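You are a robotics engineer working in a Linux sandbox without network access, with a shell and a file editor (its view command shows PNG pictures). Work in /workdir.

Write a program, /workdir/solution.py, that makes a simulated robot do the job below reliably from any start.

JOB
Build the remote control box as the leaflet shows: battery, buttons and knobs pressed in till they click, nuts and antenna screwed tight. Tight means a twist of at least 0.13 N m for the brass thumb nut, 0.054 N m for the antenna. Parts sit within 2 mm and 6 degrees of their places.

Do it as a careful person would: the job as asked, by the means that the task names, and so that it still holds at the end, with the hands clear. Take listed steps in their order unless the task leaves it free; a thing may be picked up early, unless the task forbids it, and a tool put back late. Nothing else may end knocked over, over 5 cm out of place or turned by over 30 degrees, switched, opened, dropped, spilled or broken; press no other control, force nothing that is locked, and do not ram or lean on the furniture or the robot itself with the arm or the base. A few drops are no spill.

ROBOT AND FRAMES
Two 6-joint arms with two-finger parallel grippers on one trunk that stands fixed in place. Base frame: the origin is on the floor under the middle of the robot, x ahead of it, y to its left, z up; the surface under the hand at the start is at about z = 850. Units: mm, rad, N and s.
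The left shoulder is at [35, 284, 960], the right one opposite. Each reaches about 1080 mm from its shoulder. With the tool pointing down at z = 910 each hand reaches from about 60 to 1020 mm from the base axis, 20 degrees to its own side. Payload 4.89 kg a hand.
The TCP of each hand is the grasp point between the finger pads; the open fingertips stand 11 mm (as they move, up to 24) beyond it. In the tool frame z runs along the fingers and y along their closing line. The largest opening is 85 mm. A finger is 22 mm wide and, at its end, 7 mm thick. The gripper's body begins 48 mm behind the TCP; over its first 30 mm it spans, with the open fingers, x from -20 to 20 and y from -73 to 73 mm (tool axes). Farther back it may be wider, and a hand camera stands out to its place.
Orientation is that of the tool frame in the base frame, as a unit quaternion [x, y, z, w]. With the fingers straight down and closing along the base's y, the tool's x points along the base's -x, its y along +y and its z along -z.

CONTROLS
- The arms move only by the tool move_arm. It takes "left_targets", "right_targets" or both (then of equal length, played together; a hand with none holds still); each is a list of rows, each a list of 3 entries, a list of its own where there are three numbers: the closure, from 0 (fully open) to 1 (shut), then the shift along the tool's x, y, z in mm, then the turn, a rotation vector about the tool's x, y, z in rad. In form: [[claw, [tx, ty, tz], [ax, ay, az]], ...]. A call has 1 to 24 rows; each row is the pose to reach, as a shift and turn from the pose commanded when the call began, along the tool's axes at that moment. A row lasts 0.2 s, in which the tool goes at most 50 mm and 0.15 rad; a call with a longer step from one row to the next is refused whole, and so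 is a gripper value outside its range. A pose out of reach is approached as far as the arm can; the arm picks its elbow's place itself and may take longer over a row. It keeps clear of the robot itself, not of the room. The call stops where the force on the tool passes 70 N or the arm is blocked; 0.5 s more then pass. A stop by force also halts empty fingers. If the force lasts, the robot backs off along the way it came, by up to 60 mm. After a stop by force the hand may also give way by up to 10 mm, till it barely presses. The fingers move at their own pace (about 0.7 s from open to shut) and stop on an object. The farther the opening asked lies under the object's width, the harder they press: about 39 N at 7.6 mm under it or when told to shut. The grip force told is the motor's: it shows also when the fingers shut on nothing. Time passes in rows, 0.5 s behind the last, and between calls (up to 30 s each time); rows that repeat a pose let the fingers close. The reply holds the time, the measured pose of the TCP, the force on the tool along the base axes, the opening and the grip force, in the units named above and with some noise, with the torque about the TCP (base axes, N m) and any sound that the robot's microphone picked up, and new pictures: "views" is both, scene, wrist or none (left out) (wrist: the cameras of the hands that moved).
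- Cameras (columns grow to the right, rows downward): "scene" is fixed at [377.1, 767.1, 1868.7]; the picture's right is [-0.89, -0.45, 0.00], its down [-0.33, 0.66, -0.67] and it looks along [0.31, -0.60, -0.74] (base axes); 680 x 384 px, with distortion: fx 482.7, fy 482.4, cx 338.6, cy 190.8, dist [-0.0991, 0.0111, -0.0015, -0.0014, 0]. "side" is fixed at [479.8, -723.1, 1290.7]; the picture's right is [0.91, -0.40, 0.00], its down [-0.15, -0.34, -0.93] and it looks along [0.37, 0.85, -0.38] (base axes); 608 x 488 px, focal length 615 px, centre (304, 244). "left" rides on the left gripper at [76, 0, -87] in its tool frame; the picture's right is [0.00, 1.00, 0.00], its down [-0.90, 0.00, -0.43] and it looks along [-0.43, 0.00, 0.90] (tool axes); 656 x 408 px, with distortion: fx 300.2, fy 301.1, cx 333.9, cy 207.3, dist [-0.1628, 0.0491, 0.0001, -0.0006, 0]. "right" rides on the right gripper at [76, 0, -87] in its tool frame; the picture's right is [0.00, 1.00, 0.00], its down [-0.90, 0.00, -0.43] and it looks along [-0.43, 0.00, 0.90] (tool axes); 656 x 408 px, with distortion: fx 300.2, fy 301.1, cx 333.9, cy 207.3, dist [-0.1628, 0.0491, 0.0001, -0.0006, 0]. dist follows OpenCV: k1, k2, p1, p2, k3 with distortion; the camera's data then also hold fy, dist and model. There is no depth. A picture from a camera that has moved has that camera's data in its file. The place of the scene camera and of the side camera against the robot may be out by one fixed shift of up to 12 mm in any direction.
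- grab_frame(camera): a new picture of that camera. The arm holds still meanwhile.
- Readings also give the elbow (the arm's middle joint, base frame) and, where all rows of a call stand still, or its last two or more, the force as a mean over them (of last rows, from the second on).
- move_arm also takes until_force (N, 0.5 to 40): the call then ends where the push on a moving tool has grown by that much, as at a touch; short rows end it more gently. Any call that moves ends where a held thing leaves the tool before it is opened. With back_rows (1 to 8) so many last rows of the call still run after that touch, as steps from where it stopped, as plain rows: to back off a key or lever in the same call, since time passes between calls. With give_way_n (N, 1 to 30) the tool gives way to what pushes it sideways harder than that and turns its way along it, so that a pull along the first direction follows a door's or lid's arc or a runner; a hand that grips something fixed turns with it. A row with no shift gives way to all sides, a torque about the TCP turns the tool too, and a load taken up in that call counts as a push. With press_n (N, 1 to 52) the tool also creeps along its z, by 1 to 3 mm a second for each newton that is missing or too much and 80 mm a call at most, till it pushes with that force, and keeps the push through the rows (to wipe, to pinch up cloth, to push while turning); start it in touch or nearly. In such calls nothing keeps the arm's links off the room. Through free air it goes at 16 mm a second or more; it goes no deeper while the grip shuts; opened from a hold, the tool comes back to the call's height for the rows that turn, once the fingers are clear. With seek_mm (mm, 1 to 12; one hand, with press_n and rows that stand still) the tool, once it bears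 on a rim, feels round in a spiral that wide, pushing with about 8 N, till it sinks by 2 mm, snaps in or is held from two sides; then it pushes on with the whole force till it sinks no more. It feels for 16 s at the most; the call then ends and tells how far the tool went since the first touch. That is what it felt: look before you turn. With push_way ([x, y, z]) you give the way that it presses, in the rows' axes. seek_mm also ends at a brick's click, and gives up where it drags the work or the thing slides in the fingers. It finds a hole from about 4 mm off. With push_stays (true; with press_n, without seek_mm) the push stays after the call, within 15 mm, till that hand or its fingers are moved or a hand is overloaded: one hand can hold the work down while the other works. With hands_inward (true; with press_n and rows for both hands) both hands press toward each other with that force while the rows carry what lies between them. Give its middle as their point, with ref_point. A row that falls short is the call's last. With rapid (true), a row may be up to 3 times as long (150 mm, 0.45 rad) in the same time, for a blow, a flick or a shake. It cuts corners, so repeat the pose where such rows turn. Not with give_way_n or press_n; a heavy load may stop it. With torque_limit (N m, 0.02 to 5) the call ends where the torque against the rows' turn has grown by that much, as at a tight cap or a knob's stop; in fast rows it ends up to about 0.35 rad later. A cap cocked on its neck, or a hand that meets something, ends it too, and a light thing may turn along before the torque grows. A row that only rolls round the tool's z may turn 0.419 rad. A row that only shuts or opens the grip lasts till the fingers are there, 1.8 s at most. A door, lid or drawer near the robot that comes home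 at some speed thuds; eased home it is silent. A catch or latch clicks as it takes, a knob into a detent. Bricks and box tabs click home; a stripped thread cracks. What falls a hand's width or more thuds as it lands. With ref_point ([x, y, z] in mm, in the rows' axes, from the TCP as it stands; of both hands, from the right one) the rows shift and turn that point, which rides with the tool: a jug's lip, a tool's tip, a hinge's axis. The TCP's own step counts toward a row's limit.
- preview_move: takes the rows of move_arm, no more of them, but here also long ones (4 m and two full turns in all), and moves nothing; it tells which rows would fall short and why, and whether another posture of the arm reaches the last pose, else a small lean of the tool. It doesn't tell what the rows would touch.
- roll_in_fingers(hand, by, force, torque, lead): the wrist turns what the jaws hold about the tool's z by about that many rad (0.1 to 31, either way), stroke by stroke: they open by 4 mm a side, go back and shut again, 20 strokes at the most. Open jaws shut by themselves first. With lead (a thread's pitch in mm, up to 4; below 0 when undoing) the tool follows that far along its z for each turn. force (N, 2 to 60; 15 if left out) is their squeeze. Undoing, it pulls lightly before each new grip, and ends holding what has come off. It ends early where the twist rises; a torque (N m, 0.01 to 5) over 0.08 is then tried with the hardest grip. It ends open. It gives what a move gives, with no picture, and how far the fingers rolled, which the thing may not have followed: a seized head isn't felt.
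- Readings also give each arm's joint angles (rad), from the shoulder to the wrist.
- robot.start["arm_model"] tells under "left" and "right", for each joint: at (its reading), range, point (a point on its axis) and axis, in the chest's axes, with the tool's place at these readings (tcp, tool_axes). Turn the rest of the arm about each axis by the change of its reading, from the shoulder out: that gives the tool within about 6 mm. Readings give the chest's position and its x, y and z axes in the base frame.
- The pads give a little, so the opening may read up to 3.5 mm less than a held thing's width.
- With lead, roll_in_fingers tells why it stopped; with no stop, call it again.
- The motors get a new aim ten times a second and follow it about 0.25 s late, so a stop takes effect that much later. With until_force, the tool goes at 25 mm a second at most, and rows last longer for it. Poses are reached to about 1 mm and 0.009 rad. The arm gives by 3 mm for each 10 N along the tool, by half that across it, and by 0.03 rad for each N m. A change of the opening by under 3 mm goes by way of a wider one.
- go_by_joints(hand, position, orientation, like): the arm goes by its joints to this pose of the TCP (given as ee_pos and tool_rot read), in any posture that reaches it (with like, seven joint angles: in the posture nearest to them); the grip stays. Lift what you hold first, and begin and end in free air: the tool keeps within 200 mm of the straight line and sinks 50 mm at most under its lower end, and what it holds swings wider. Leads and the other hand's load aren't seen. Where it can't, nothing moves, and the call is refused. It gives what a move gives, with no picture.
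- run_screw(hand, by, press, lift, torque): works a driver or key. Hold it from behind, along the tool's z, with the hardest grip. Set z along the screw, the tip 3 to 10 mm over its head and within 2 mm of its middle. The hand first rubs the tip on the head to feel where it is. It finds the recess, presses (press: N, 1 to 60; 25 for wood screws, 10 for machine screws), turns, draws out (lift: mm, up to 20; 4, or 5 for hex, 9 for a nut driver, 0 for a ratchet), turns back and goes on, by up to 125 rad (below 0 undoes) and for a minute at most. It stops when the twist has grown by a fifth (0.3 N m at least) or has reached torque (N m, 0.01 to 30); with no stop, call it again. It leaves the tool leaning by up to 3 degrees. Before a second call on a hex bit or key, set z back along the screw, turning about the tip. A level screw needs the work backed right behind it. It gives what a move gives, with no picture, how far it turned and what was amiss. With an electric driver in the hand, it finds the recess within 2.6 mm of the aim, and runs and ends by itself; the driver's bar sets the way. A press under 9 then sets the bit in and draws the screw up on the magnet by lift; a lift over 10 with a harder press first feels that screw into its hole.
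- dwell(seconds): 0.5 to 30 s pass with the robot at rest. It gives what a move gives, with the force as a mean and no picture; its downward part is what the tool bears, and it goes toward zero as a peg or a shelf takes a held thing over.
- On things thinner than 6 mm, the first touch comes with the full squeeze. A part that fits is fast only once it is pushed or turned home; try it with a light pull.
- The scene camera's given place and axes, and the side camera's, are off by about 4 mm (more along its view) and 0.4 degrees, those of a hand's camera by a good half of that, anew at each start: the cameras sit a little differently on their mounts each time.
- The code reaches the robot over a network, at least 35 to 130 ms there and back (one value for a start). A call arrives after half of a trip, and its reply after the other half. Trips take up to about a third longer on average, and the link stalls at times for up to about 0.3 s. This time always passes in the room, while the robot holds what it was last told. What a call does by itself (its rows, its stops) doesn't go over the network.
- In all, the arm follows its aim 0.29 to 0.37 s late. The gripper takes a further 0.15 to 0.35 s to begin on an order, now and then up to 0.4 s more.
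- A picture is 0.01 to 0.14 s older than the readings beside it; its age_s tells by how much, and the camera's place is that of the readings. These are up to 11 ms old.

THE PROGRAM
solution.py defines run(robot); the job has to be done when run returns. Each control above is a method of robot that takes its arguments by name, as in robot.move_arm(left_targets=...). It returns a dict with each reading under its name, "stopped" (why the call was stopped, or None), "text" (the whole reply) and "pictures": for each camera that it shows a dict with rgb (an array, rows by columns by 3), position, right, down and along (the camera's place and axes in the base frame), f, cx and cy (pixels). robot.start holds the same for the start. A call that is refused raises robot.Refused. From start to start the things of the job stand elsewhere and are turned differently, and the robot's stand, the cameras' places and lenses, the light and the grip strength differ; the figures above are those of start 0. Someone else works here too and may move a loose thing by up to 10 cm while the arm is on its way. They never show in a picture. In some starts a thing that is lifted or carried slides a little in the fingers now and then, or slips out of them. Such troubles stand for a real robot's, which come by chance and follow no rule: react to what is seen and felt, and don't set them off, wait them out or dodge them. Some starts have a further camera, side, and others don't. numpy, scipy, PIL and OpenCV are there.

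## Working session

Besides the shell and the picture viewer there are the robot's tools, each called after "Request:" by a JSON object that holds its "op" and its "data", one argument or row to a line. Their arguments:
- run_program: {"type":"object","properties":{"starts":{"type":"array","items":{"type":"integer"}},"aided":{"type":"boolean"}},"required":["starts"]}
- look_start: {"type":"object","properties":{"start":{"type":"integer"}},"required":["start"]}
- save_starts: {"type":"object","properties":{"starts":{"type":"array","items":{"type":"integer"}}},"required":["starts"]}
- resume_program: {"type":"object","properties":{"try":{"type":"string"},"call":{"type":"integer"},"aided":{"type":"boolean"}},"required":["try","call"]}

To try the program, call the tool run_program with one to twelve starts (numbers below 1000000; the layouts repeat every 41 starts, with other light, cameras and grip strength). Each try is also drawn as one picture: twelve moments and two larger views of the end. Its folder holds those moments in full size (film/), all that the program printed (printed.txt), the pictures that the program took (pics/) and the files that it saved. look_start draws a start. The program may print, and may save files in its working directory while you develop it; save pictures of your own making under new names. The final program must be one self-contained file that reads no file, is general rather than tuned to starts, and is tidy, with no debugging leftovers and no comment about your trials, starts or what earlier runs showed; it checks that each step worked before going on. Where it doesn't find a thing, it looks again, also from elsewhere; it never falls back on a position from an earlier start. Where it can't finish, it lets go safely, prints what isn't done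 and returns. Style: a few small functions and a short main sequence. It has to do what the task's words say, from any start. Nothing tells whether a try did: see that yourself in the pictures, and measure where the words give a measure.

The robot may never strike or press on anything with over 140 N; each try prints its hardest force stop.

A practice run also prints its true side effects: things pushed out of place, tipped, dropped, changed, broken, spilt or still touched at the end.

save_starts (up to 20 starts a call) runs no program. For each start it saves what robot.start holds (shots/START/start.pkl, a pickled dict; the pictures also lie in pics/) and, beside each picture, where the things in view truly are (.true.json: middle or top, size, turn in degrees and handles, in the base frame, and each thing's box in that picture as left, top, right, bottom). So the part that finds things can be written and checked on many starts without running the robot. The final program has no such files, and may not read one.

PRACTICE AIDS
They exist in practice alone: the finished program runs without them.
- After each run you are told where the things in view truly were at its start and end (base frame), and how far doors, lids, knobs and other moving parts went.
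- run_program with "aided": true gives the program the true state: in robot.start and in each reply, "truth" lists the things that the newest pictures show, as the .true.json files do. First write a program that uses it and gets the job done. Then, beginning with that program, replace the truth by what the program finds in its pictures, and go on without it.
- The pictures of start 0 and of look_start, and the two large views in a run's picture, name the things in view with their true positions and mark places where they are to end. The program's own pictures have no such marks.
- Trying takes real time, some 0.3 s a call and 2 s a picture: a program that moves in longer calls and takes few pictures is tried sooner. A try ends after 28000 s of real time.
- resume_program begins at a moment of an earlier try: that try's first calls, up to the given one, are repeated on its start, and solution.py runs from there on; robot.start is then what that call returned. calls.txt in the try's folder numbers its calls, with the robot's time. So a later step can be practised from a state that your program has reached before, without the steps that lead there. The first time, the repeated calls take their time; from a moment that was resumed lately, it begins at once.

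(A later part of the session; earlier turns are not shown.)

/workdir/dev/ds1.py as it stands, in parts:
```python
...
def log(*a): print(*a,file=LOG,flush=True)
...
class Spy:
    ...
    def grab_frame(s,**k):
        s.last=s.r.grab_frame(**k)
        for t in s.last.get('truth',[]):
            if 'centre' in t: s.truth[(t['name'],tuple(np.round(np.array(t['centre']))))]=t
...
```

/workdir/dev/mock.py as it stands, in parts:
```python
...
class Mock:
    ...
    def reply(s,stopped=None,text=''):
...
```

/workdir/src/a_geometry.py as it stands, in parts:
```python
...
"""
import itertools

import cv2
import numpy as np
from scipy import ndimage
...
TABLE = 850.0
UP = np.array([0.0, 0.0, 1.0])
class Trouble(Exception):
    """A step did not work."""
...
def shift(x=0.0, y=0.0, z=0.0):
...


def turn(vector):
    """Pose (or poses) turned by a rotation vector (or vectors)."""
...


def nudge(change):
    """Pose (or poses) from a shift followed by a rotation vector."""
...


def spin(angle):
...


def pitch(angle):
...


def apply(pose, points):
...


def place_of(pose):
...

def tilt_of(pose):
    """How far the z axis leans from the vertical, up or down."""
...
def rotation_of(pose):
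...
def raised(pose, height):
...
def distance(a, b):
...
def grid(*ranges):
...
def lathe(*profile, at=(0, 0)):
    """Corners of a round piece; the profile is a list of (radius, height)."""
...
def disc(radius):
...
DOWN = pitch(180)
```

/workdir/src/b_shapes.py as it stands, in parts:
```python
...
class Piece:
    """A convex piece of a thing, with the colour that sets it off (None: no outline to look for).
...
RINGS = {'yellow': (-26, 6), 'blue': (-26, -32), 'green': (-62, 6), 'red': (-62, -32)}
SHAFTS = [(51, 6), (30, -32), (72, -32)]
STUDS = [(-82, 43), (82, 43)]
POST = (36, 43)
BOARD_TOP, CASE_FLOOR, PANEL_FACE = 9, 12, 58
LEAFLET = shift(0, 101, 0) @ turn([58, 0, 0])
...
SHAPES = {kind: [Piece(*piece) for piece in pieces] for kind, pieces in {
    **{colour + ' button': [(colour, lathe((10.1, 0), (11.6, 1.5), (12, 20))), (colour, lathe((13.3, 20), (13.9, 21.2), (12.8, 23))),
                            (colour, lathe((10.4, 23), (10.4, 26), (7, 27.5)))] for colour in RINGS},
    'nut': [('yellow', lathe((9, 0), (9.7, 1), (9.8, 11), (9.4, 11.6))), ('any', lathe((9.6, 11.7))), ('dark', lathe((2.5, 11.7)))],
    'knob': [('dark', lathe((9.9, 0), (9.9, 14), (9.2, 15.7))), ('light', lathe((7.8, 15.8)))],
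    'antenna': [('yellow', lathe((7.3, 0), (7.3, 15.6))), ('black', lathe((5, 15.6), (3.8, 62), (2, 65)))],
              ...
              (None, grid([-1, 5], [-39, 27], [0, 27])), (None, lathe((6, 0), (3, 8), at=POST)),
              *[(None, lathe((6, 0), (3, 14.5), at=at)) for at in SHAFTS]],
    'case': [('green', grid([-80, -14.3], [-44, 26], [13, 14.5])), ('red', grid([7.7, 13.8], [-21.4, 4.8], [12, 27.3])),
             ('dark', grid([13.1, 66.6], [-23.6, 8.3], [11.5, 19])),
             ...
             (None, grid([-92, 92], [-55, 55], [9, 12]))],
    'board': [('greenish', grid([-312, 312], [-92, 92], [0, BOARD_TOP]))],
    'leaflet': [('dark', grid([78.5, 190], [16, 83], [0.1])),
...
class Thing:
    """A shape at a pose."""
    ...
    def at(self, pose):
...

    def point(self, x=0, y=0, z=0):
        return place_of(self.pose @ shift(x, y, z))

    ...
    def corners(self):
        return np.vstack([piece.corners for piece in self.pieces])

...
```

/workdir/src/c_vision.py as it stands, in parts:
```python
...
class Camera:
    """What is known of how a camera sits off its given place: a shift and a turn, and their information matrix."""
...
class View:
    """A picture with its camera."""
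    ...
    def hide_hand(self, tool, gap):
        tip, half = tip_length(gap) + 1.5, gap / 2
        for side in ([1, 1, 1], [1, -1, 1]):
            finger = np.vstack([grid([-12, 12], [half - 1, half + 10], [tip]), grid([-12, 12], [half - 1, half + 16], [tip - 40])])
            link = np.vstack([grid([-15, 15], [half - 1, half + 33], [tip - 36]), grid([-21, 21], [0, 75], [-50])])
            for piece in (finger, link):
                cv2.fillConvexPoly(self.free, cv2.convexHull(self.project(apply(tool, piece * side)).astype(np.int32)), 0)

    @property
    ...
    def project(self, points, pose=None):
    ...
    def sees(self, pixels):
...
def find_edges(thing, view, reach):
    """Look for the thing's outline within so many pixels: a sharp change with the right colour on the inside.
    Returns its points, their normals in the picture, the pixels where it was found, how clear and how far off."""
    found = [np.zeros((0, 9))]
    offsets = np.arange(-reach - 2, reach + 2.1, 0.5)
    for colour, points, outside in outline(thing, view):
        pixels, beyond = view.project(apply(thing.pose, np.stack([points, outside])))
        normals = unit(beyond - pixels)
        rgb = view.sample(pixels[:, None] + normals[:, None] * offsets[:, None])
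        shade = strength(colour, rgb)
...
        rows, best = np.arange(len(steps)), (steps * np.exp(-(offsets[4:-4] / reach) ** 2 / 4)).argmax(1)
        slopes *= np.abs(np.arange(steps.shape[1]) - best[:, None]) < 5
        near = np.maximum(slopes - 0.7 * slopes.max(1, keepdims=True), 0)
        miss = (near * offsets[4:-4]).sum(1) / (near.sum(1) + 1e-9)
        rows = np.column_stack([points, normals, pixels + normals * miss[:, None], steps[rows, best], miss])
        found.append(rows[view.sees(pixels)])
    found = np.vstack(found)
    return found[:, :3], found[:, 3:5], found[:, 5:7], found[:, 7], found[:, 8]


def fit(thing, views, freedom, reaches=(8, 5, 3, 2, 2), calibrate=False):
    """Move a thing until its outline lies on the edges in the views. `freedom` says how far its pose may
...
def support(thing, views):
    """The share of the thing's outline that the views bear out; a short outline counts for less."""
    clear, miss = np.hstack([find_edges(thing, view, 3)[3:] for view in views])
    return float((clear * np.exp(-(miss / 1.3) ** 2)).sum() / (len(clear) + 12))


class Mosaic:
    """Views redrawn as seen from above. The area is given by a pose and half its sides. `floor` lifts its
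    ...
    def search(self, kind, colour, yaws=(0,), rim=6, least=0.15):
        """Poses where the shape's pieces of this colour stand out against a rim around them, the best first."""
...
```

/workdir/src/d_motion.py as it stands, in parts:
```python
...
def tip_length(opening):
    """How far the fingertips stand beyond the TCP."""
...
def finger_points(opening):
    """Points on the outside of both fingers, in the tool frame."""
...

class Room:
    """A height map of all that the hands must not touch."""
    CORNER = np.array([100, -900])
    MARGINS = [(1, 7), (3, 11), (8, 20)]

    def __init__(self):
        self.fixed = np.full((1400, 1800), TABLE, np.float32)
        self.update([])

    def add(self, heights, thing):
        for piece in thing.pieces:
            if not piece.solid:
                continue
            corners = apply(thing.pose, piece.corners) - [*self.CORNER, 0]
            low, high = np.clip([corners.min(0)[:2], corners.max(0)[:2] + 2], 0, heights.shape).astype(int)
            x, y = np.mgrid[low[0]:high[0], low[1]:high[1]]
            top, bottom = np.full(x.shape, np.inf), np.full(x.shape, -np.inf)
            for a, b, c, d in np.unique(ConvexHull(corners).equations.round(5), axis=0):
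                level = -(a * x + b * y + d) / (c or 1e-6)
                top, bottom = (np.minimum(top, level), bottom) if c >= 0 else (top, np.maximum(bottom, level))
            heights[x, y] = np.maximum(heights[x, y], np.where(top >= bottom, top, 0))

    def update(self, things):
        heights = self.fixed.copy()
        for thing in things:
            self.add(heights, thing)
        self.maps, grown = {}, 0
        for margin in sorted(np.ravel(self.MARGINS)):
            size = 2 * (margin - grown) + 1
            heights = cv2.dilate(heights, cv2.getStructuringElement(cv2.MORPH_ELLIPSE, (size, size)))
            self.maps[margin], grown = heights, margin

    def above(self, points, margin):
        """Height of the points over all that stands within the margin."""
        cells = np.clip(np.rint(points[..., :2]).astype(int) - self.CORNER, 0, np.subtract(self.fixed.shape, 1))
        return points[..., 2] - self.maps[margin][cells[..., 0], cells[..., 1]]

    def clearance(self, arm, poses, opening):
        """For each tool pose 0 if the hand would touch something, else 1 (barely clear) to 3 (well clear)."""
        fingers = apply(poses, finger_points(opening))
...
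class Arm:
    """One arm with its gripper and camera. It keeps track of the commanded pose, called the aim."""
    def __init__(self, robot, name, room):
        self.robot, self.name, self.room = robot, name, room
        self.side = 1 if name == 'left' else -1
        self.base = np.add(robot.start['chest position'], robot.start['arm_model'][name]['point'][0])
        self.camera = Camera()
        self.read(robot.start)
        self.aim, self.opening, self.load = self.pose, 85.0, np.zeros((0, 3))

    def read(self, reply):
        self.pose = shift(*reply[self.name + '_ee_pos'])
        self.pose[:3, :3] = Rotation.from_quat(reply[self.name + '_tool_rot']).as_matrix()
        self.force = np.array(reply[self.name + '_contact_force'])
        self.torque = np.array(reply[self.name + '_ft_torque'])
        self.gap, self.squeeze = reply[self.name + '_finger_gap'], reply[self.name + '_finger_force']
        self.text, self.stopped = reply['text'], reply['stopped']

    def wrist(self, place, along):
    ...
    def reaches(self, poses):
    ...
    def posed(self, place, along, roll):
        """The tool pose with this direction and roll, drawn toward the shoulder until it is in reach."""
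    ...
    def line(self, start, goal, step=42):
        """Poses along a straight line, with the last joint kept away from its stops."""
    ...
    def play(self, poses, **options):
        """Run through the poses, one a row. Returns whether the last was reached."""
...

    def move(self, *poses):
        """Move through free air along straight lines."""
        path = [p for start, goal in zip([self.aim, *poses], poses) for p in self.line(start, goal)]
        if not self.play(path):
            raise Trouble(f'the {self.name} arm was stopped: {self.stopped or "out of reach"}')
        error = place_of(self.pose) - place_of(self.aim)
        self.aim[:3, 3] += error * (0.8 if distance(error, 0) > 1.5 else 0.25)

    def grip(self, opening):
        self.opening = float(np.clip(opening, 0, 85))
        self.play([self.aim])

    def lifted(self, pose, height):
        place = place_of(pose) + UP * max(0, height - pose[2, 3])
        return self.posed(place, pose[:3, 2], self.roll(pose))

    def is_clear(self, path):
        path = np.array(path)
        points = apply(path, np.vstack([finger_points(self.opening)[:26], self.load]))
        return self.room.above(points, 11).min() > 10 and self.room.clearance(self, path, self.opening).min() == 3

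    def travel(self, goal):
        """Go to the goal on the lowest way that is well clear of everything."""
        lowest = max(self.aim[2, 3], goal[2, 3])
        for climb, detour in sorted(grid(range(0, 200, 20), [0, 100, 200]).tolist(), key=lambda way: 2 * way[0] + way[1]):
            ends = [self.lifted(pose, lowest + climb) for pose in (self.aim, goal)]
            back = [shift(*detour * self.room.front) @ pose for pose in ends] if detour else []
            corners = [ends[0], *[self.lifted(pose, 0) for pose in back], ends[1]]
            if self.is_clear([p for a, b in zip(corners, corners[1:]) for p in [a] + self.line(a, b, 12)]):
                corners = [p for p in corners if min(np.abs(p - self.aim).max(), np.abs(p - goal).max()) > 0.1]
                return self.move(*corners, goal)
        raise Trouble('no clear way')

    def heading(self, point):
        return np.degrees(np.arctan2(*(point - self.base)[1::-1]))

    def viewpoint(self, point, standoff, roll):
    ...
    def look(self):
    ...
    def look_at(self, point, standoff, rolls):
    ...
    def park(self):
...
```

View /workdir/v/a.png

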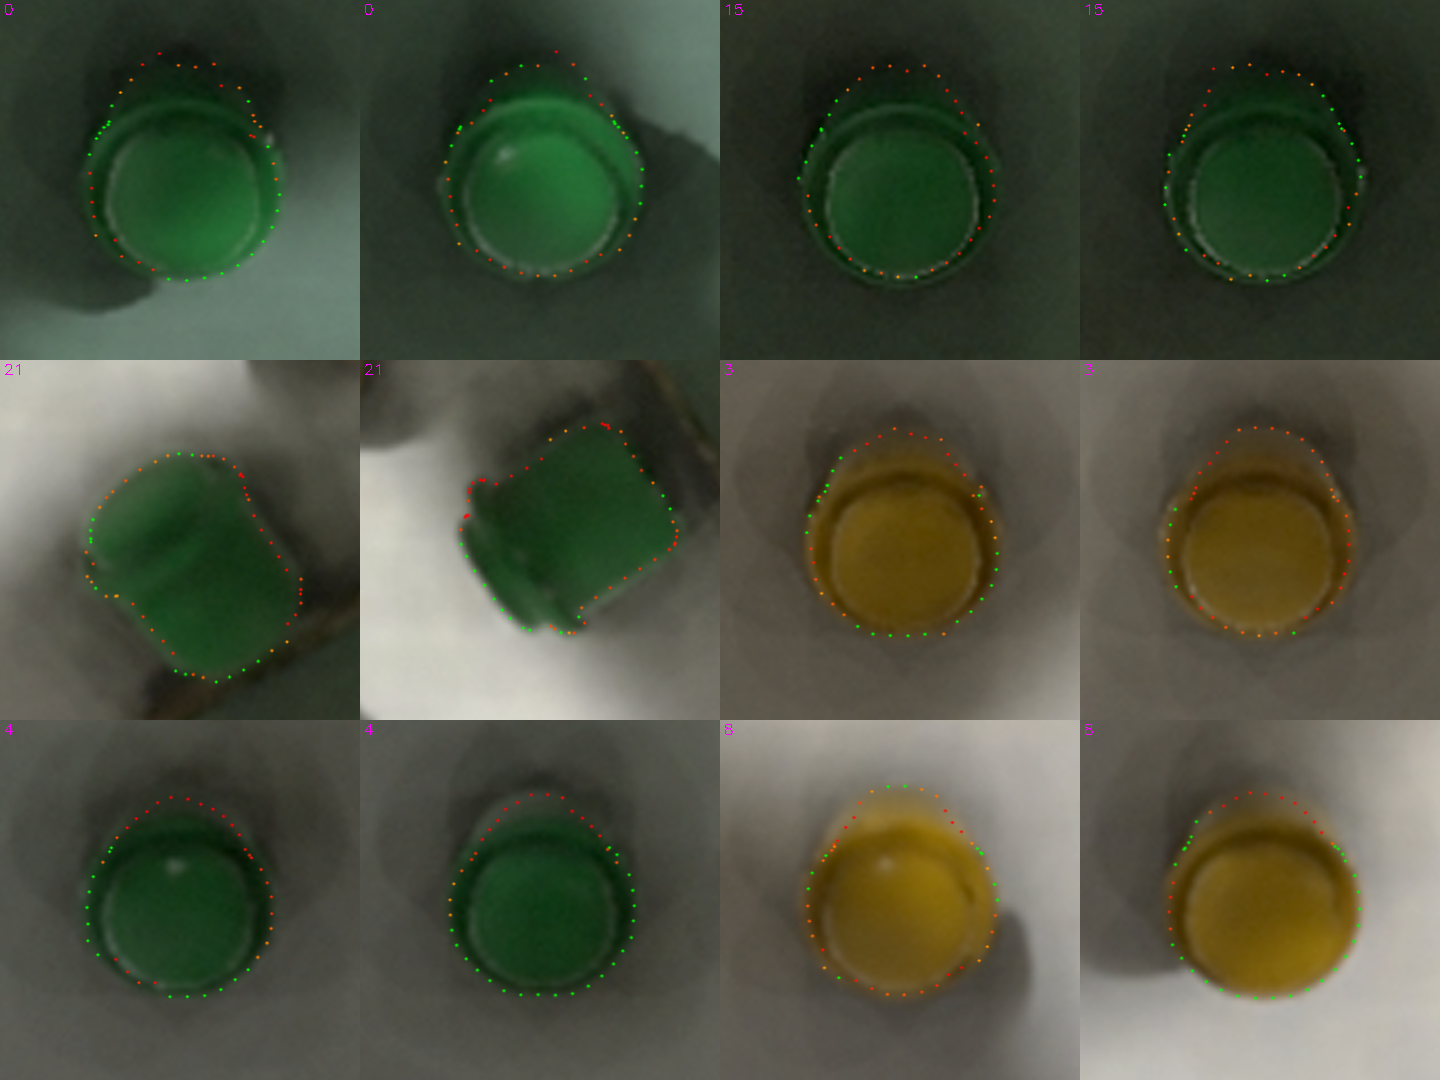

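```bash
cd /workdir && python - <<'E'
s=open('/workdir/src/c_vision.py').read()
s=s.replace('''        gate = np.clip(3 * (shade[:, :-8] - shade[:, 8:]), 0, 1) if colour != 'any' else 0.8
        sharp = distance(np.log(rgb[:, 2:-6] + 5), np.log(rgb[:, 6:-2] + 5))
        steps, slopes = gate * np.tanh(2.2 * sharp), distance(rgb[:, 3:-5], rgb[:, 5:-3])
''','''        gate = np.clip(3 * (shade[:, :-8] - shade[:, 8:]), 0, 1) if colour != 'any' else 0.8
        sharp = distance(np.log(rgb[:, 2:-6] + 4), np.log(rgb[:, 6:-2] + 4))
        steps, slopes = gate * np.tanh(2.5 * sharp), distance(rgb[:, 3:-5], rgb[:, 5:-3])
''')
s=s.replace("np.exp(-(miss / 1.3) ** 2)","np.exp(-(miss / 1.5) ** 2)")
s=s.replace('''                cv2.fillConvexPoly(self.free, cv2.convexHull(self.project(apply(tool, piece * side)).astype(np.int32)), 0)
''','''                self.hide(apply(tool, piece * side))

    def hide(self, corners, margin=1):
        outline = cv2.convexHull(np.rint(self.project(corners)).astype(np.int32))
        cv2.polylines(cv2.fillConvexPoly(self.free, outline, 0), [outline], True, 0, margin)
''')
open('/workdir/src/c_vision.py','w').write(s)

s=open('/workdir/src/b_shapes.py').read()
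s=s.replace('''              *[(None, lathe((6, 0), (3, 14.5), at=at)) for at in SHAFTS]],
''','''              *[(None, lathe((6, 0), (3, 14.5), at=at)) for at in SHAFTS], (None, grid([20, 82], [-42, 16], [-12, -3]))],
''')
s=s.replace('''    'board': [''','''    'closed case': [(None, grid([-93, 93], [-56, 56], [9, 54])), *[(None, lathe((2.5, 54), (2.5, 63), at=at)) for at in STUDS]],
    'board': [''')
s=s.replace('''    def point(self, x=0''','''    def joined(self, kind, seat):
        """This thing with a part in its seat."""
        return Thing(self.kind, self.pose, self.pieces + [Piece(piece.colour, piece.corners + seat) for piece in SHAPES[kind]])

    def point(self, x=0''')
s=s.replace("return np.vstack([piece.corners for piece in self.pieces])","return apply(self.pose, np.vstack([piece.corners for piece in self.pieces]))")
open('/workdir/src/b_shapes.py','w').write(s)

s=open('/workdir/src/d_motion.py').read()
i=s.index('class Room'); j=s.index('    def above(')
s=s[:i]+'''class Room:
    """A height map of all that the hands must not touch."""
    CORNER = np.array([100, -900])
    MARGINS = [(1, 7), (3, 11), (8, 20)]

    def __init__(self):
        self.front = np.array([-1.0, 0, 0])
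        self.furnish([])
        self.update([])

    def raise_to(self, heights, things):
        for thing, piece in [(thing, piece) for thing in things for piece in thing.pieces if piece.solid]:
            corners = apply(thing.pose, piece.corners) - [*self.CORNER, 0]
            low, high = np.clip([corners.min(0)[:2], corners.max(0)[:2] + 2], 0, heights.shape).astype(int)
            x, y = np.ogrid[low[0]:high[0], low[1]:high[1]]
            top, bottom = np.inf, -np.inf
            for a, b, c, d in np.unique(ConvexHull(corners).equations.round(5), axis=0):
                level = -(a * x + b * y + d) / (c or 1e-6)
                top, bottom = (np.minimum(top, level), bottom) if c >= 0 else (top, np.maximum(bottom, level))
            heights[x, y] = np.maximum(heights[x, y], np.where(top >= bottom, top, 0))
        return heights

    def furnish(self, things):
        self.fixed = self.raise_to(np.full((1400, 1800), TABLE, np.float32), things)

    def update(self, things):
        heights, self.maps, grown = self.raise_to(self.fixed.copy(), things), {}, 0
        for margin in sorted(np.ravel(self.MARGINS)):
            heights = cv2.dilate(heights, disc(margin - grown))
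            self.maps[margin], grown = heights, margin

'''+s[j:]
s=s.replace("self.aim, self.opening, self.load = self.pose, 85.0, np.zeros((0, 3))","self.aim, self.opening, self.held = self.pose, 85.0, None")
s=s.replace("        self.camera = Camera()\n","        self.camera, self.clicked = Camera(), False\n")
s=s.replace('''        self.gap, self.squeeze = reply[self.name + '_finger_gap'], reply[self.name + '_finger_force']
        self.text, self.stopped = reply['text'], reply['stopped']
''','''        self.gap, self.text, self.stopped = reply[self.name + '_finger_gap'], reply['text'], reply['stopped']
        self.clicked |= bool(re.search('heard.*(snap|click)', self.text))
''')
i=s.index('    def move(self'); j=s.index('    def travel(')
s=s[:i]+'''    def move(self, *poses):
        """Move through free air along straight lines."""
        path = [p for start, goal in zip([self.aim, *poses], poses) for p in self.line(start, goal)]
        if not self.play(path):
            raise Trouble(f'the {self.name} arm was stopped: {self.stopped or "out of reach"}')
        error = np.linalg.inv(self.aim) @ self.pose
        shifted, turned = place_of(error), rotation_of(error)
        self.aim = self.aim @ nudge([*shifted * (0.8 if distance(shifted, 0) > 1.5 else 0.25), *turned * 0.8 * (distance(turned, 0) > 0.8)])

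    def feel(self, goal, force, step=1.5):
        """Move in short rows until the goal or a touch of this force. Returns whether the goal was reached."""
        return self.play(self.line(self.aim, goal, step), until_force=force)

    def grip(self, opening):
        self.opening = float(np.clip(opening, 0, 85))
        self.play([self.aim])

    def lifted(self, pose, height):
        place = place_of(pose) + UP * max(0, height - pose[2, 3])
        return self.posed(place, pose[:3, 2], self.roll(pose))

    def backed(self, pose, rise):
        """The pose drawn upward without moving along the closing line."""
        way = UP - pose[:3, 1] * pose[2, 1]
        return self.lifted(shift(*way * rise / way[2]) @ pose, 0)

    def is_clear(self, path):
        path, opening = np.array(path), max(self.opening, self.gap)
        points = finger_points(opening)[:26]
        if self.held:
            corners = self.held.at(np.eye(4)).corners
            box = grid(*[np.linspace(low, high, 2 + int((high - low) / 15)) for low, high in zip(corners.min(0), corners.max(0))])
            points = np.vstack([points, apply(self.held.pose, box)])
        return self.room.above(apply(path, points), 11).min() > 10 and self.room.clearance(self, path, opening).min() == 3

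'''+s[j:]
open('/workdir/src/d_motion.py','w').write(s)
s=open('/workdir/src/a_geometry.py').read().replace('import itertools\n','import itertools\nimport re\nfrom collections import namedtuple\n')
open('/workdir/src/a_geometry.py','w').write(s)
E
cat > src/e_bench.py <<'E'


# ---------------------------------------------------------------- finding the things

# How a part may lie: its lean, how far its pose may then be off along and about its axes, and how much
# better than a standing part it has to explain the pictures.
POSTURES = [(0, [6, 6, 0, 0, 0, 20], 0), (85, [0.5, 6, 6, 20, 1.5, 20], 0.04), (180, [6, 6, 0, 0, 0, 20], 0.1),
            (35, [6, 6, 6, 20, 20, 20], 0.15)]
# What gives a part away from above: a shape, its colour, the width of the rim around it and the least contrast.
SIGNS = [('red button', 'red', 6, 0.2), ('green button', 'green', 6, 0.2), ('blue button', 'blue', 6, 0.2),
         ('yellow button', 'yellow', 6, 0.3), ('nut', 'yellow', 6, 0.08), ('knob', 'light', 2, 0.25), ('knob', 'dark', 6, 0.7)]
SMALL_PARTS = ['battery', 'nut', 'antenna', 'knob', *[colour + ' button' for colour in RINGS]]
BELIEVABLE = 0.33


class Bench:
    """The arms, and what is known of the things before them. The box is the case with the parts it has got."""

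    def __init__(self, robot):
        self.robot, self.room = robot, Room()
        self.left, self.right = Arm(robot, 'left', self.room), Arm(robot, 'right', self.room)
        self.box, self.fixtures, self.loose, self.seats = None, [], [], []

    def furnish(self, pose, leaflet_offsets):
        self.box, self.room.front = Thing('case', pose), -pose[:3, 1]
        self.fixtures = [Thing('furniture', pose), *[Thing('leaflet', pose @ shift(x) @ LEAFLET) for x in leaflet_offsets]]
        self.room.furnish([Thing('board', pose), *self.fixtures])
        self.refresh()

    def refresh(self, without=None):
        self.room.update([self.box, *[thing for thing in self.loose if thing is not without]])

    def use(self, arm):
        """Have the other arm out of the way."""
        (self.right if arm is self.left else self.left).park()
        return arm

    def local(self, points):
        return (points - self.box.point()) @ self.box.pose[:3, :3]

    def nearer_arm(self, point):
        return self.use(self.left if self.local(point)[0] < -60 else self.right)

    def floor(self, points):
        """The height of what a part would rest on."""
        x, y, _ = np.moveaxis(np.abs(self.local(points)), -1, 0)
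        in_box = CASE_FLOOR if self.box.kind == 'case' else PANEL_FACE
        return TABLE + np.select([(x < 95) & (y < 58), (x < 312) & (y < 92)], [in_box, BOARD_TOP], 0)

    def rested(self, kind, turned, place):
        """A part turned this way and resting at this place."""
        part = Thing(kind, shift(*place - Thing(kind, turned).middle) @ turned)
        return part.at(raised(part.pose, self.floor(place) - part.corners[:, 2].min()))


def find_board(bench):
    """Find the board roughly, in the first pictures or else in new ones with the hands turned."""
    pictures = list(bench.robot.start['pictures'].values())
    for roll in (60, -120, 0):
        mosaic = Mosaic([View(picture) for picture in pictures], shift(720, 0, TABLE + BOARD_TOP), (700, 700), 6)
        boards = mosaic.search('board', 'greenish', range(-177, 0, 3), rim=18)
        if boards:
            return raised(boards[0], -BOARD_TOP)
        for arm in (bench.left, bench.right):
            arm.move(arm.aim @ spin(roll))
        pictures += [bench.robot.grab_frame(camera=name)['pictures'][name] for name in ('scene', 'left', 'right')]
    raise Trouble('the board is not to be seen')


def find_case(bench):
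    """Find the case by its circuit board, and tune both hand cameras on it."""
    bench.furnish(find_board(bench), (-120, 120))
    arm = bench.use(bench.left)
    for along in (0, -100, 100):
        views = arm.look_at(bench.box.point(along, 0, 30), 200, [0])
        guesses = Mosaic(views, raised(bench.box.pose, 14), (260, 110), 2).search('case', 'green')
        cases = [fit(bench.box.at(raised(pose, -14)), views, [8, 8, 0, 0, 0, 4], (16, 12, 8, 5, 3)) for pose in guesses[:3]]
        if cases and max(support(case, views) for case in cases) > 0.25:
            break
    else:
        raise Trouble('the case is not to be seen')
    bench.furnish(max(cases, key=lambda case: support(case, views)).pose, (-50, 50))
    for arm in (bench.left, bench.right):
        measure_box(bench, arm, (-50, 0, 50))
        if arm is bench.left:
            find_panel(bench, [(-210, -20)])


def measure_box(bench, arm, rolls):
    views = bench.use(arm).look_at(bench.box.point(0, 0, 30), 130, rolls)
    box = fit(bench.box, views, [3, 3, 0, 0, 0, 1.5], (12, 8, 5, 3, 2, 2), calibrate=True)
    if support(box, views) < BELIEVABLE:
        raise Trouble('the case does not look as it should')
    bench.box = box
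    bench.refresh()


def find_leaflet(bench, views):
    """Narrow down where the leaflet stands by the dark picture on it."""
    face = bench.box.pose @ LEAFLET
    guesses = Mosaic(views, face @ shift(110, 40), (170, 80), 2).search('leaflet', 'dark')
    leaflets = [fit(Thing('leaflet', pose), views, [4, 4, 3, 1, 0, 0]) for pose in guesses[:1]]
    if leaflets and support(leaflets[0], views) > 0.5:
        bench.fixtures = [bench.fixtures[0], leaflets[0]]
        bench.room.furnish([Thing('board', bench.box.pose), *bench.fixtures])
        bench.refresh()


def find_panel(bench, spots):
    """Look for the loose panel at these spots of the bench, one after the other."""
    for spot in spots:
        centre = bench.box.pose @ shift(*spot, 26)
        views = bench.nearer_arm(place_of(centre)).look_at(place_of(centre), 190, [0])
        mosaic = Mosaic(views, centre, (260, 240), 3, hidden=bench.fixtures)
        panels = [Thing('panel', pose @ spin(flip)) for pose in mosaic.search('panel', 'navy', range(0, 180, 6), rim=9)[:2] for flip in (0, 180)]
        panels = [fit(panel, views, [10, 10, 8, 10, 10, 8], (16, 16, 12, 12, 8, 8, 5, 3)) for panel in panels]
        if panels and max(support(panel, views) for panel in panels) > 0.25:
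            panel = max(panels, key=lambda panel: support(panel, views))
            bench.loose = [thing for thing in bench.loose if thing.kind != 'panel'] + [panel]
            return bench.refresh()


def recognise(bench, colour, place, views):
    """The part of this colour, in the posture that explains the views best, with its score."""
    on_edge, found = np.ptp(bench.floor(place + lathe((18, 0)))) > 3, []
    for lean, freedom, handicap in POSTURES:
        for kind in [kind for kind in SMALL_PARTS if SHAPES[kind][0].colour == colour]:
            if kind == 'battery':
                turns = [spin(yaw) @ turn([lean * way, 0, 0]) for yaw in range(0, 360, 30) for way in {0: [0], 85: [1, -1], 180: [], 35: [0.6, -0.6]}[lean]]
            else:
                turns = [spin(yaw) @ pitch(lean) for yaw in (range(0, 360, 30) if lean % 180 else [0])]
            for turned in turns:
                loosely = [6, 0.5, 6, 1.5, 20, 0] if (kind, lean) == ('battery', 85) else freedom[:5] + [20 * (kind == 'battery')]
                part = fit(bench.rested(kind, turned, place), views, loosely)
                found.append((support(part, views) - (0.05 if lean == 35 and on_edge else handicap), part))
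        if max(score for score, _ in found) > 0.6:
            break
    return max(found, key=lambda pair: pair[0])


def scan(bench, views, centre, sides, on_box=False):
    """Bring the list of loose parts up to date in an area around the centre."""
    area = shift(*centre[:2], TABLE) @ shift(*-bench.box.point()) @ bench.box.pose
    hidden = [bench.box, *bench.fixtures, *[thing for thing in bench.loose if thing.kind == 'panel']]
    mosaic = Mosaic(views, area, np.add(sides, 20), 1, lambda points: bench.floor(points) + 15, hidden)

    def inside(point):
        return (np.abs(bench.local(point) - bench.local(centre))[:2] < sides).all()

    def is_open_ground(point):
        x, y, _ = bench.local(point)
        taken = [seat[:2] for seat in bench.seats[2:]] + [bench.local(part.middle)[:2] for part in found]
        return (on_box or abs(x) > 105 or abs(y) > 68) and x < 486 and y > -335 and all(distance((x, y), spot) > 15 for spot in taken)

    found = []
    for kind, colour, rim, least in SIGNS:
        for place in [place_of(pose) for pose in mosaic.search(kind, colour, rim=rim, least=least) if inside(place_of(pose))][:8]:
            if is_open_ground(place):
                score, part = recognise(bench, SHAPES[kind][0].colour, place, views)
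                found += [part] * bool(score > BELIEVABLE or (score > 0.2 and 'button' in part.kind))
    unseen = [thing for thing in bench.loose if thing.kind == 'panel' or not inside(thing.middle)
              or not any(view.sees(view.project([thing.middle]))[0] for view in views)]
    bench.loose = [thing for thing in unseen if thing.kind == 'panel' or all(distance(thing.middle, part.middle) > 15 for part in found)] + found
    bench.refresh()


def survey(bench, spots, roll=0, on_box=False):
    """Look over the bench from above these spots."""
    points = [bench.box.point(*spot, 10) for spot in spots]
    views = [view for point in points for view in bench.nearer_arm(point).look_at(point, 200, [roll])]
    if len(bench.fixtures) > 2:
        find_leaflet(bench, views)
    low, high = np.min(spots, 0) - 135, np.max(spots, 0) + 135
    scan(bench, views, bench.box.point(*(low + high) / 2), (high - low) / 2, on_box)


PARTS_SIDE = [(200, -30), (380, -30), (350, 160)]
ELSEWHERE = [[(300, -220), (100, -200), (40, -10)], [(-100, -200), (-220, -20), (-330, 160)]]


def locate(bench, kind):
    """Find a loose part of this kind and look at it closely. Returns it with the views."""
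    rounds = [(spots, roll) for roll in (0, 70) for spots in [PARTS_SIDE, *ELSEWHERE]]
    for _ in range(12):
        known = [thing for thing in bench.loose if thing.kind == kind]
        if known:
            part, views = look_closely(bench, known[0])
            if part:
                return part, views
        elif rounds:
            spots, roll = rounds.pop(0)
            if kind == 'panel':
                find_panel(bench, spots[::-1])
            else:
                survey(bench, spots, roll, on_box=spots is not PARTS_SIDE)
    raise Trouble(f'no {kind} is to be seen')


def look_closely(bench, guess):
    """Measure a part from near by; it comes back as None if it is not there."""
    arm = bench.nearer_arm(guess.middle)
    if guess.kind == 'panel':
        views = arm.look_at(guess.middle, 120, (-45, 45))
        panel = fit(guess, views, [5, 5, 5, 5, 5, 5], (12, 8, 5, 3, 2, 2))
        bench.loose.remove(guess)
        if support(panel, views) < BELIEVABLE:
            return None, find_panel(bench, [bench.local(guess.middle)[:2]])
        bench.loose.append(panel)
        return panel, views
    views = arm.look_at(guess.middle, 90, (-45, 45) if is_standing(guess) else (-110, 0, 110))
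    bench.loose.remove(guess)
    scan(bench, views, guess.middle, (70, 70), on_box=bench.floor(guess.middle) > TABLE + BOARD_TOP)
    near = [thing for thing in bench.loose if thing.kind == guess.kind and distance(thing.middle, guess.middle) < 20]
    return near[0] if near else None, views


def is_standing(part):
    return part.pose[2, 2] > 0.9999
E
cat > src/f_plan.py <<'E'


# ---------------------------------------------------------------- choosing grasps

# width: between the fingers; grip: the point between the pads; lands: how high over its seat a part meets it;
# freed: how high over its seat the hand lets go; twist: the torque that tells a tight thread, None for no thread.
Spec = namedtuple('Spec', 'width grip lands freed twist')
SPECS = {'battery': Spec(26, (2, 0, 16), 8, 0, None), 'panel': Spec(6, (2, -6, 24), 8, 0, None),
         'nut': Spec(20, (0, 0, 8.5), 5, 0, 0.09), 'knob': Spec(20, (0, 0, 11), 11.5, 0, None),
         'antenna': Spec(15, (0, 0, 11), 6, 0, 0.06), **{colour + ' button': Spec(28, (0, 0, 21.3), 20, 14, None) for colour in RINGS}}
SPIN_STEP = 5
SPINS = spin(-np.arange(0, 360, SPIN_STEP))
TIGHTNESS_COSTS = np.array([np.inf, 25, 6, 0])
DETOUR_COST = 45

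# hold: the tool's pose on the part; pick and put: the tool's poses at both ends. Costs are roughly in seconds.
Plan = namedtuple('Plan', 'cost arm hold pick opening put')
NO_PLAN = Plan(np.inf, *[None] * 5)


def is_round(kind):
    return kind not in ('battery', 'panel')


def holds(kind):
    """The ways to hold a part, as tool poses on it, and their costs."""
    spec = SPECS[kind]
    if kind == 'panel':
        ways = grid(range(-40, 41, 5), [90, 270], range(-40, 41, 5), [0], [8])
    else:
        ways = grid([0], [0] if is_round(kind) else [0, 180], range(-150, 151, 5), [0, -6, 6], [6, 3.5])
    rock, side, lean, across, depth = ways.T
    pads = nudge(np.column_stack([-across, 0 * across, depth - tip_length(spec.width), np.zeros((len(ways), 3))]))
    return shift(*spec.grip) @ pitch(rock) @ spin(side) @ pitch(lean) @ DOWN @ pads, np.abs(across) / 3 + 3 * (depth < 6)


def effort(arm, poses, rise=20):
    """The cost of tool poses as far as the arm's reach and posture go."""
    lean = np.degrees(np.arccos(np.clip(-poses[..., 2, 2], -1, 1)))
    possible = (lean < 66) & arm.reaches(poses) & arm.reaches(raised(poses, rise))
    return np.where(possible, 0.3 * lean + np.abs(arm.roll(poses)) / 80, np.inf)


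def with_clearance(arm, poses, costs, opening):
    costs, possible = costs.copy(), np.isfinite(costs)
    if possible.any():
        costs[possible] += TIGHTNESS_COSTS[arm.room.clearance(arm, poses[possible], opening)]
    return costs


def free_runs(possible):
    """For each spin, how many degrees it may go on clockwise and how many back."""
    return [SPIN_STEP * np.cumprod([np.roll(possible, -way * step) for step in range(1, len(possible))], axis=0).sum(0) for way in (1, -1)]


def stroke_costs(costs, turns):
    """Add what the strokes cost when a thread is begun at each spin; they keep away from tight spots."""
    options = []
    for slack in (8, 30):
        possible = costs < costs.min() + slack
        ahead, behind = free_runs(possible)
        strokes = 360 * turns / np.maximum(ahead + behind, 1)
        options.append(np.where(possible & (ahead >= 40), costs + slack + 4 * strokes + 400 / np.maximum(ahead, 1), np.inf))
    return np.min(options, axis=0)


def best_plan(arm, part, goals, box=None):
    """The cheapest way for this arm to take the part to one of the goals, which are on the box if it is given."""
    spec, (ways, costs) = SPECS[part.kind], holds(part.kind)
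    starts = part.pose @ SPINS if is_round(part.kind) else part.pose[None]
    picks, puts = starts @ ways[:, None], goals @ ways[:, None]
    pick_costs, put_costs = effort(arm, picks), effort(arm, puts, 10 + (spec.lands - spec.freed if box else 10))
    pick_costs += 40 * np.abs(picks[..., 2, 1]) * is_round(part.kind)
    if box:
        put_costs += distance(apply(puts, [[76, 0, -87]])[..., 0, :2], box.point()[:2]) / 30
    bounds, best = costs + pick_costs.min(1) + put_costs.min(1), NO_PLAN
    for k in np.argsort(bounds):
        if bounds[k] >= best.cost:
            break
        putting = with_clearance(arm, puts[k], put_costs[k], spec.width + 6)
        if box and spec.twist and np.isfinite(putting.min()):
            putting = stroke_costs(putting, spec.lands)
        for room, extra in ((14, 0), (7, 5)):
            if costs[k] + pick_costs[k].min() + putting.min() + extra < best.cost:
                picking = with_clearance(arm, picks[k], pick_costs[k], spec.width + room)
                plan = Plan(costs[k] + picking.min() + putting.min() + extra, arm, ways[k], picks[k][picking.argmin()],
                            spec.width + room, puts[k][putting.argmin()])
                best = cheapest([best, plan])
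    return best


def cheapest(plans):
    return min(plans, key=lambda plan: plan.cost, default=NO_PLAN)


def free_spot(bench, kind):
    """A free place on the table that both arms reach."""
    reach = 100 if kind == 'panel' else 40
    spots = np.array([bench.box.point(x, y) for x, y in sorted(grid(range(-200, 301, 20), [-190, -220, -250]).tolist(),
                                                                key=lambda spot: distance(spot, (80, -190)))])
    around = np.vstack([lathe((radius, 0)) for radius in np.linspace(0, reach, 5)])
    return spots[bench.room.above(spots[:, None] + around, 20).min(1).round().argmax()]


def resting_goals(bench, kind, lean=0, yaws=(0,)):
    """Poses for putting a part down on the table, turned by the yaws from the way it sits in the box."""
    spot, facing = free_spot(bench, kind), shift(*-bench.box.point()) @ bench.box.pose
    poses = np.array([bench.rested(kind, facing @ spin(yaw) @ pitch(lean), spot).pose for yaw in yaws])
    return (poses[:, None] @ SPINS[::18 if lean else 1]).reshape(-1, 4, 4) if is_round(kind) else poses


def next_move(bench, part, seat):
    """Plan the part's next move: to its seat, else upright onto the table, else onto its side there.
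    Returns the plan and whether it leads to the seat."""
    bench.refresh(without=part)
    arms, kind = (bench.right, bench.left), part.kind
    goal = bench.box.pose @ shift(*seat) @ shift(z=SPECS[kind].freed)
    goals = goal @ SPINS if is_round(kind) else goal[None]
    direct = cheapest(best_plan(arm, part, goals, bench.box) for arm in arms if is_standing(part) or kind == 'panel')
    if direct.cost > DETOUR_COST:
        resting = resting_goals(bench, kind, yaws=(0,) if is_round(kind) else (0, -40, 40, -80, 80))
        first = cheapest(best_plan(arm, part, resting) for arm in arms)
        if first is NO_PLAN and direct is NO_PLAN and is_round(kind):
            lying = [resting_goals(bench, kind, 85, np.add([-15, 0, 15], towards(bench, arm, kind))) for arm in arms]
            return cheapest(best_plan(arm, part, goals) for arm, goals in zip(arms, lying)), False
        if first is not NO_PLAN:
            rested = part.at(first.put @ np.linalg.inv(first.hold))
            if direct is NO_PLAN or first.cost + cheapest(best_plan(arm, rested, goals, bench.box) for arm in arms).cost + DETOUR_COST < direct.cost:
                return first, False
    return direct, True


def towards(bench, arm, kind):
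    """The yaw in the box's axes from the free spot toward the arm."""
    x, y, _ = bench.local(arm.base) - bench.local(free_spot(bench, kind))
    return np.degrees(np.arctan2(y, x))
E
cat > src/g_steps.py <<'E'


# ---------------------------------------------------------------- handling the parts

def pick(bench, plan, part, views):
    """Take the part, after a last look from right over it."""
    arm, spec = bench.use(plan.arm), SPECS[part.kind]
    bench.refresh()
    arm.opening = plan.opening
    arm.travel(arm.backed(plan.pick, max(35, part.corners[:, 2].max() + 35 - plan.pick[2, 3])))
    arm.grip(plan.opening)
    view = arm.look()
    seen = fit(part, [view] + [old for old in views if old.camera is view.camera], [2, 2, 2 * (not is_standing(part)), 0, 0, 0], (5, 3, 2))
    if support(seen, [view]) < 0.5 * support(part, views) or distance(seen.point(), part.point()) > 4:
        raise Trouble(f'the {part.kind} is not where it was')
    grasp = shift(*seen.point() - part.point()) @ plan.pick
    if not (arm.feel(arm.backed(grasp, 8), 6, step=5) and arm.feel(grasp, 6, step=3)):
        raise Trouble(f'the fingers met something on the way to the {part.kind}')
    arm.grip(0)
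    if not -4 < arm.gap - spec.width < 2.5:
        raise Trouble(f'the fingers did not get the {part.kind}')
    x, _, z = place_of(np.linalg.inv(arm.pose) @ grasp)
    arm.held, arm.clicked = part.at(shift(x, 0, z) @ np.linalg.inv(plan.hold)), False
    bench.loose.remove(part)
    bench.refresh()
    arm.move(arm.lifted(arm.aim, arm.aim[2, 3] + 15))


def let_go(arm, room=6):
    """Open and draw back over the part. Returns the part where it was left."""
    part, arm.held = arm.held.at(arm.pose @ arm.held.pose), None
    arm.grip(SPECS[part.kind].width + room)
    arm.move(arm.backed(arm.aim, max(15, part.corners[:, 2].max() + 36 - arm.aim[2, 3])))
    return part


def put_down(bench, arm, put):
    arm.travel(raised(put, 20))
    arm.feel(raised(put, -4), 3)
    bench.loose.insert(0, let_go(arm, room=10))
    bench.refresh()


def line_up(bench, arm, seat):
    """Measure the held part and the box in one picture. Returns the tool pose that has the part in its seat."""
    view, held = arm.look(), arm.held.at(arm.pose @ arm.held.pose)
    leaning = fit(held, [view], [3, 1.5, 1, 1, 8, 2 * (not is_round(held.kind))], (12, 8, 5, 3, 2, 2))
    upright = fit(held, [view], [3, 1.5, 0, 0, 0, 0], (12, 8, 5, 3, 2, 2))
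    part = upright if is_round(held.kind) else leaning
    if support(part, [view]) < 0.2 or (tilt_of(leaning.pose) > 7 and support(leaning, [view]) > support(upright, [view]) + 0.1):
        raise Trouble(f'the {held.kind} has slid in the fingers')
    view.hide(part.corners, margin=7)
    box = fit(bench.box, [view], [2, 2, 0.7, 0, 0, 0.7])
    if held.kind == 'panel' or support(box, [view]) < 0.25:
        box = bench.box
    sight, deeper = part.middle - place_of(view.pose), box.point()[2] - TABLE
    bench.box = box.at(raised(box.pose, -deeper))
    seen, goal = shift(*sight * deeper / sight[2]) @ part.pose, box.pose @ shift(*seat)
    return (shift(*place_of(goal) - place_of(seen)) if is_round(held.kind) else goal @ np.linalg.inv(seen)) @ arm.aim @ offset_of(arm)


def offset_of(arm):
    """Where the tool is against its aim."""
    return shift(*place_of(np.linalg.inv(arm.aim) @ arm.pose))


def note_slide(arm, higher):
    """The part touched with the tool this much higher than expected, so it sits that much lower in the fingers."""
    arm.held = arm.held.at(shift(*-higher * arm.pose[2, :3]) @ arm.held.pose)


def insert(bench, arm, seat):
    """Lower the held part into its seat and let go of it."""
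    spec = SPECS[arm.held.kind]
    for attempt in range(4):
        home = line_up(bench, arm, seat)
        arm.move(raised(home, spec.lands + 3))
        if arm.feel(raised(home, spec.lands - 5), 8) or arm.pose[2, 3] - home[2, 3] < spec.lands - 3:
            break
        higher = arm.pose[2, 3] - home[2, 3] - spec.lands
        if higher > 1.5:
            note_slide(arm, higher)
        else:
            arm.play([arm.aim] * 2, press_n=10, seek_mm=3 + attempt, push_way=(-arm.aim[2, :3]).tolist())
            if arm.pose[2, 3] - home[2, 3] < spec.lands - 3:
                break
        arm.move(raised(home, spec.lands + max(higher, 0) + 6))
    else:
        raise Trouble(f'the {arm.held.kind} does not go in')
    depth = spec.freed or -6
    arm.feel(raised(arm.aim, min(0, home[2, 3] + depth - arm.aim[2, 3])), 6 if arm.held.kind == 'panel' else 16)
    let_go(arm)


def press_home(bench, arm, kind, seat):
    """Press on the part with shut fingers until it clicks."""
    top = bench.box.point(*seat) + UP * Thing(kind, np.eye(4)).corners[:, 2].max()
    leans = np.arange(-45, 46, 5)
    edges = nudge(np.column_stack([np.zeros((len(leans), 6))]))
    edges[:, 0, 3], edges[:, 2, 3] = 10.5 * np.sign(leans), -tip_length(0)
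    poses = (shift(*top) @ SPINS[:, None] @ pitch(leans) @ DOWN @ edges).reshape(-1, 4, 4)
    costs = effort(arm, poses, 25) + distance(rotation_of(np.linalg.inv(arm.aim) @ poses), 0) / 10
    pose = poses[with_clearance(arm, poses, costs, 0).argmin()]
    for force in (15, 25, 40):
        if arm.clicked:
            break
        if arm.opening:
            arm.grip(0)
            arm.travel(raised(pose, 18))
        arm.feel(raised(pose, -force / 2 - 3), force, step=2)
        height = arm.pose[2, 3] - pose[2, 3]
        arm.move(raised(pose, 18))
    if not arm.clicked:
        raise Trouble(f'the {kind} did not click home')


def stroke(arm, home, axis, start, end, height):
    """Turn the tool clockwise about the upright axis from one angle to another, following the thread from this height."""
    step = 23 if tilt_of(home) < 0.001 and tilt_of(arm.aim) < 0.001 else 8
    angles = np.linspace(start, end, 2 + int(abs(end - start) / step))[1:]
    poses = [shift(*axis + UP * max(0, height - max(0, angle - start) / 360)) @ spin(-angle) @ shift(*-axis) @ home for angle in angles]
    if not arm.play(poses):
        raise Trouble(f'the {arm.name} arm was stopped: {arm.stopped or "out of reach"}')


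def stroke_range(arm, home, axis, spec):
    """How far the tool can turn clockwise and back about the axis."""
    poses = shift(*axis) @ SPINS @ shift(*-axis) @ home
    costs = with_clearance(arm, poses, effort(arm, poses, spec.lands), spec.width + 6)
    for slack in (8, np.inf):
        ahead, behind = [runs[0] for runs in free_runs(costs < costs.min() + slack)]
        if ahead + behind >= 90:
            break
    return ahead, behind


def twist_on(arm, axis):
    """The torque against turning clockwise about the axis, as a mean of some readings."""
    readings = []
    for _ in range(3):
        readings.append(arm.torque[2] + np.cross(place_of(arm.pose) - axis, arm.force)[2] / 1000)
        if readings[0] < 0.02:
            break
        arm.play([arm.aim])
    return np.mean(readings)


def start_thread(bench, arm, seat):
    """Set the held part on its thread and turn it until it holds against a light pull.
    Returns the tool pose that has the part home, the thread's axis and the angle turned."""
    spec = SPECS[arm.held.kind]
    for _ in range(6):
        home = line_up(bench, arm, seat)
        arm.move(raised(home, spec.lands + 2))
        arm.feel(raised(home, spec.lands - 5), 3, step=1)
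        higher = arm.pose[2, 3] - home[2, 3] - spec.lands
        if abs(higher + 0.5) > 2:
            note_slide(arm, higher + 0.5)
        elif distance(arm.pose[:2, 3], home[:2, 3]) < 0.8:
            axis = place_of(home @ arm.held.pose) * [1, 1, 0]
            ahead, _ = stroke_range(arm, home, axis, spec)
            stroke(arm, home, axis, 0, ahead, spec.lands + higher - 1.5)
            turned = arm.aim.copy()
            if not arm.feel(raised(turned, 5), 3, step=0.7) and arm.force[2] < 0:
                return home, axis, ahead
            stroke(arm, home, axis, ahead, 0, spec.lands + 4)
        arm.move(raised(home, spec.lands + max(higher, 0) + 5))
    raise Trouble(f'the {arm.held.kind} does not take the thread')


def screw_on(bench, arm, seat):
    """Screw the held part down, stroke by stroke, until it has stood fast in two strokes running."""
    kind, spec = arm.held.kind, SPECS[arm.held.kind]
    home, axis, turned = start_thread(bench, arm, seat)
    ahead, behind = stroke_range(arm, home, axis, spec)
    held, arm.held, fast = arm.held, None, 0
    while fast < 2 and turned < 360 * (spec.lands + 3):
        height = spec.lands - 0.5 - turned / 360
        arm.grip(spec.width + 6)
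        stroke(arm, home, axis, ahead, -behind, height)
        arm.grip(0)
        stroke(arm, home, axis, -behind, -behind + 60 if fast and ahead + behind > 60 else ahead, height)
        turned += ahead + behind
        fast = fast + 1 if twist_on(arm, axis) > spec.twist else 0
        give = np.clip(arm.force / 10, -0.5, 0.5) * [1, 1, 0]
        home, axis = shift(*give) @ home, axis + give
    arm.held = held
    let_go(arm)
    if fast < 2 or turned < 360 * (spec.lands - 2.5):
        raise Trouble(f'the {kind} did not screw down')


def check_panel(bench, arm, seat):
    views = arm.look_at(bench.box.point(*seat), 120, (-45, 45))
    panel = fit(Thing('panel', bench.box.pose @ shift(*seat)), views, [3, 3, 3, 2, 2, 2])
    if support(panel, views) < BELIEVABLE or distance(bench.local(panel.point()), seat) > 2.5 or tilt_of(panel.pose) > 1.2:
        bench.loose.append(panel)
        raise Trouble('the panel does not sit on the case')
    bench.box = Thing('closed case', bench.box.pose).joined('panel', seat)
    bench.box = fit(bench.box, views, [2, 2, 0, 0, 0, 1], calibrate=True)


def fetch(bench, kind, seat):
    """Bring a part of this kind over its seat, by way of the table if need be. Returns the arm that holds it."""
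    for _ in range(5):
        part, views = locate(bench, kind)
        plan, direct = next_move(bench, part, seat)
        if plan is NO_PLAN:
            bench.loose.append(bench.loose.pop(bench.loose.index(part)))
            raise Trouble(f'the {kind} cannot be grasped where it lies')
        pick(bench, plan, part, views)
        if direct:
            plan.arm.travel(raised(plan.put, SPECS[kind].lands - SPECS[kind].freed + 8))
            return plan.arm
        put_down(bench, plan.arm, plan.put)
    raise Trouble(f'the {kind} does not come to stand')


def install(bench, kind, seat):
    if kind == 'panel':
        measure_box(bench, bench.left, (-45, 45))
    arm = fetch(bench, kind, seat)
    if SPECS[kind].twist:
        screw_on(bench, arm, seat)
    else:
        insert(bench, arm, seat)
    if kind == 'panel':
        check_panel(bench, arm, seat)
    else:
        if not SPECS[kind].twist:
            press_home(bench, arm, kind, seat)
        bench.box = bench.box.joined(kind, seat)
    bench.seats.append(seat)
    bench.refresh()


def recover(bench):
    """Put down what a hand still holds, and get both hands up and empty."""
    for arm in (bench.left, bench.right):
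        if arm.held and arm.gap > SPECS[arm.held.kind].width - 4:
            puts = resting_goals(bench, arm.held.kind, yaws=range(0, 360, 360 if is_round(arm.held.kind) else 20)) @ np.linalg.inv(arm.held.pose)
            costs = with_clearance(arm, puts, effort(arm, puts), arm.gap + 10)
            put_down(bench, arm, puts[costs.argmin()])
        arm.held = None
        if not arm.is_clear([arm.aim]) or arm.aim[2, 3] < TABLE + 130:
            arm.grip(max(arm.opening, arm.gap + 6))
            arm.move(arm.backed(arm.aim, 60))
    bench.refresh()


# ---------------------------------------------------------------- the job

STEPS = [('battery', (40, -7.8, CASE_FLOOR)), ('panel', (0, 0, PANEL_FACE)), *[('nut', (*at, PANEL_FACE)) for at in STUDS[::-1]],
         *[(colour + ' button', (*at, PANEL_FACE - 20)) for colour, at in RINGS.items()],
         *[('knob', (*at, PANEL_FACE + 3)) for at in SHAFTS], ('antenna', (*POST, PANEL_FACE + 2))]


def persist(bench, action, *arguments):
    """Try an action a few times. Returns whether it worked."""
    for _ in range(6):
        try:
            action(bench, *arguments)
            return True
        except (Trouble, bench.robot.Refused) as trouble:
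            print('trouble:', trouble)
            try:
                recover(bench)
            except (Trouble, bench.robot.Refused) as trouble:
                print('trouble in getting clear:', trouble)
    return False


def run(robot):
    bench, steps = Bench(robot), list(STEPS)
    if persist(bench, find_case):
        while steps and persist(bench, install, *steps[0]):
            steps.pop(0)
        persist(bench, lambda bench: [arm.park() for arm in (bench.left, bench.right)])
    print('not done: ' + ', '.join(kind for kind, _ in steps) if steps else 'the box is built')
E
wc -l src/*
```

```text
  100 src/a_geometry.py
   91 src/b_shapes.py
  194 src/c_vision.py
  235 src/d_motion.py
  218 src/e_bench.py
  136 src/f_plan.py
  279 src/g_steps.py
 1253 total
```

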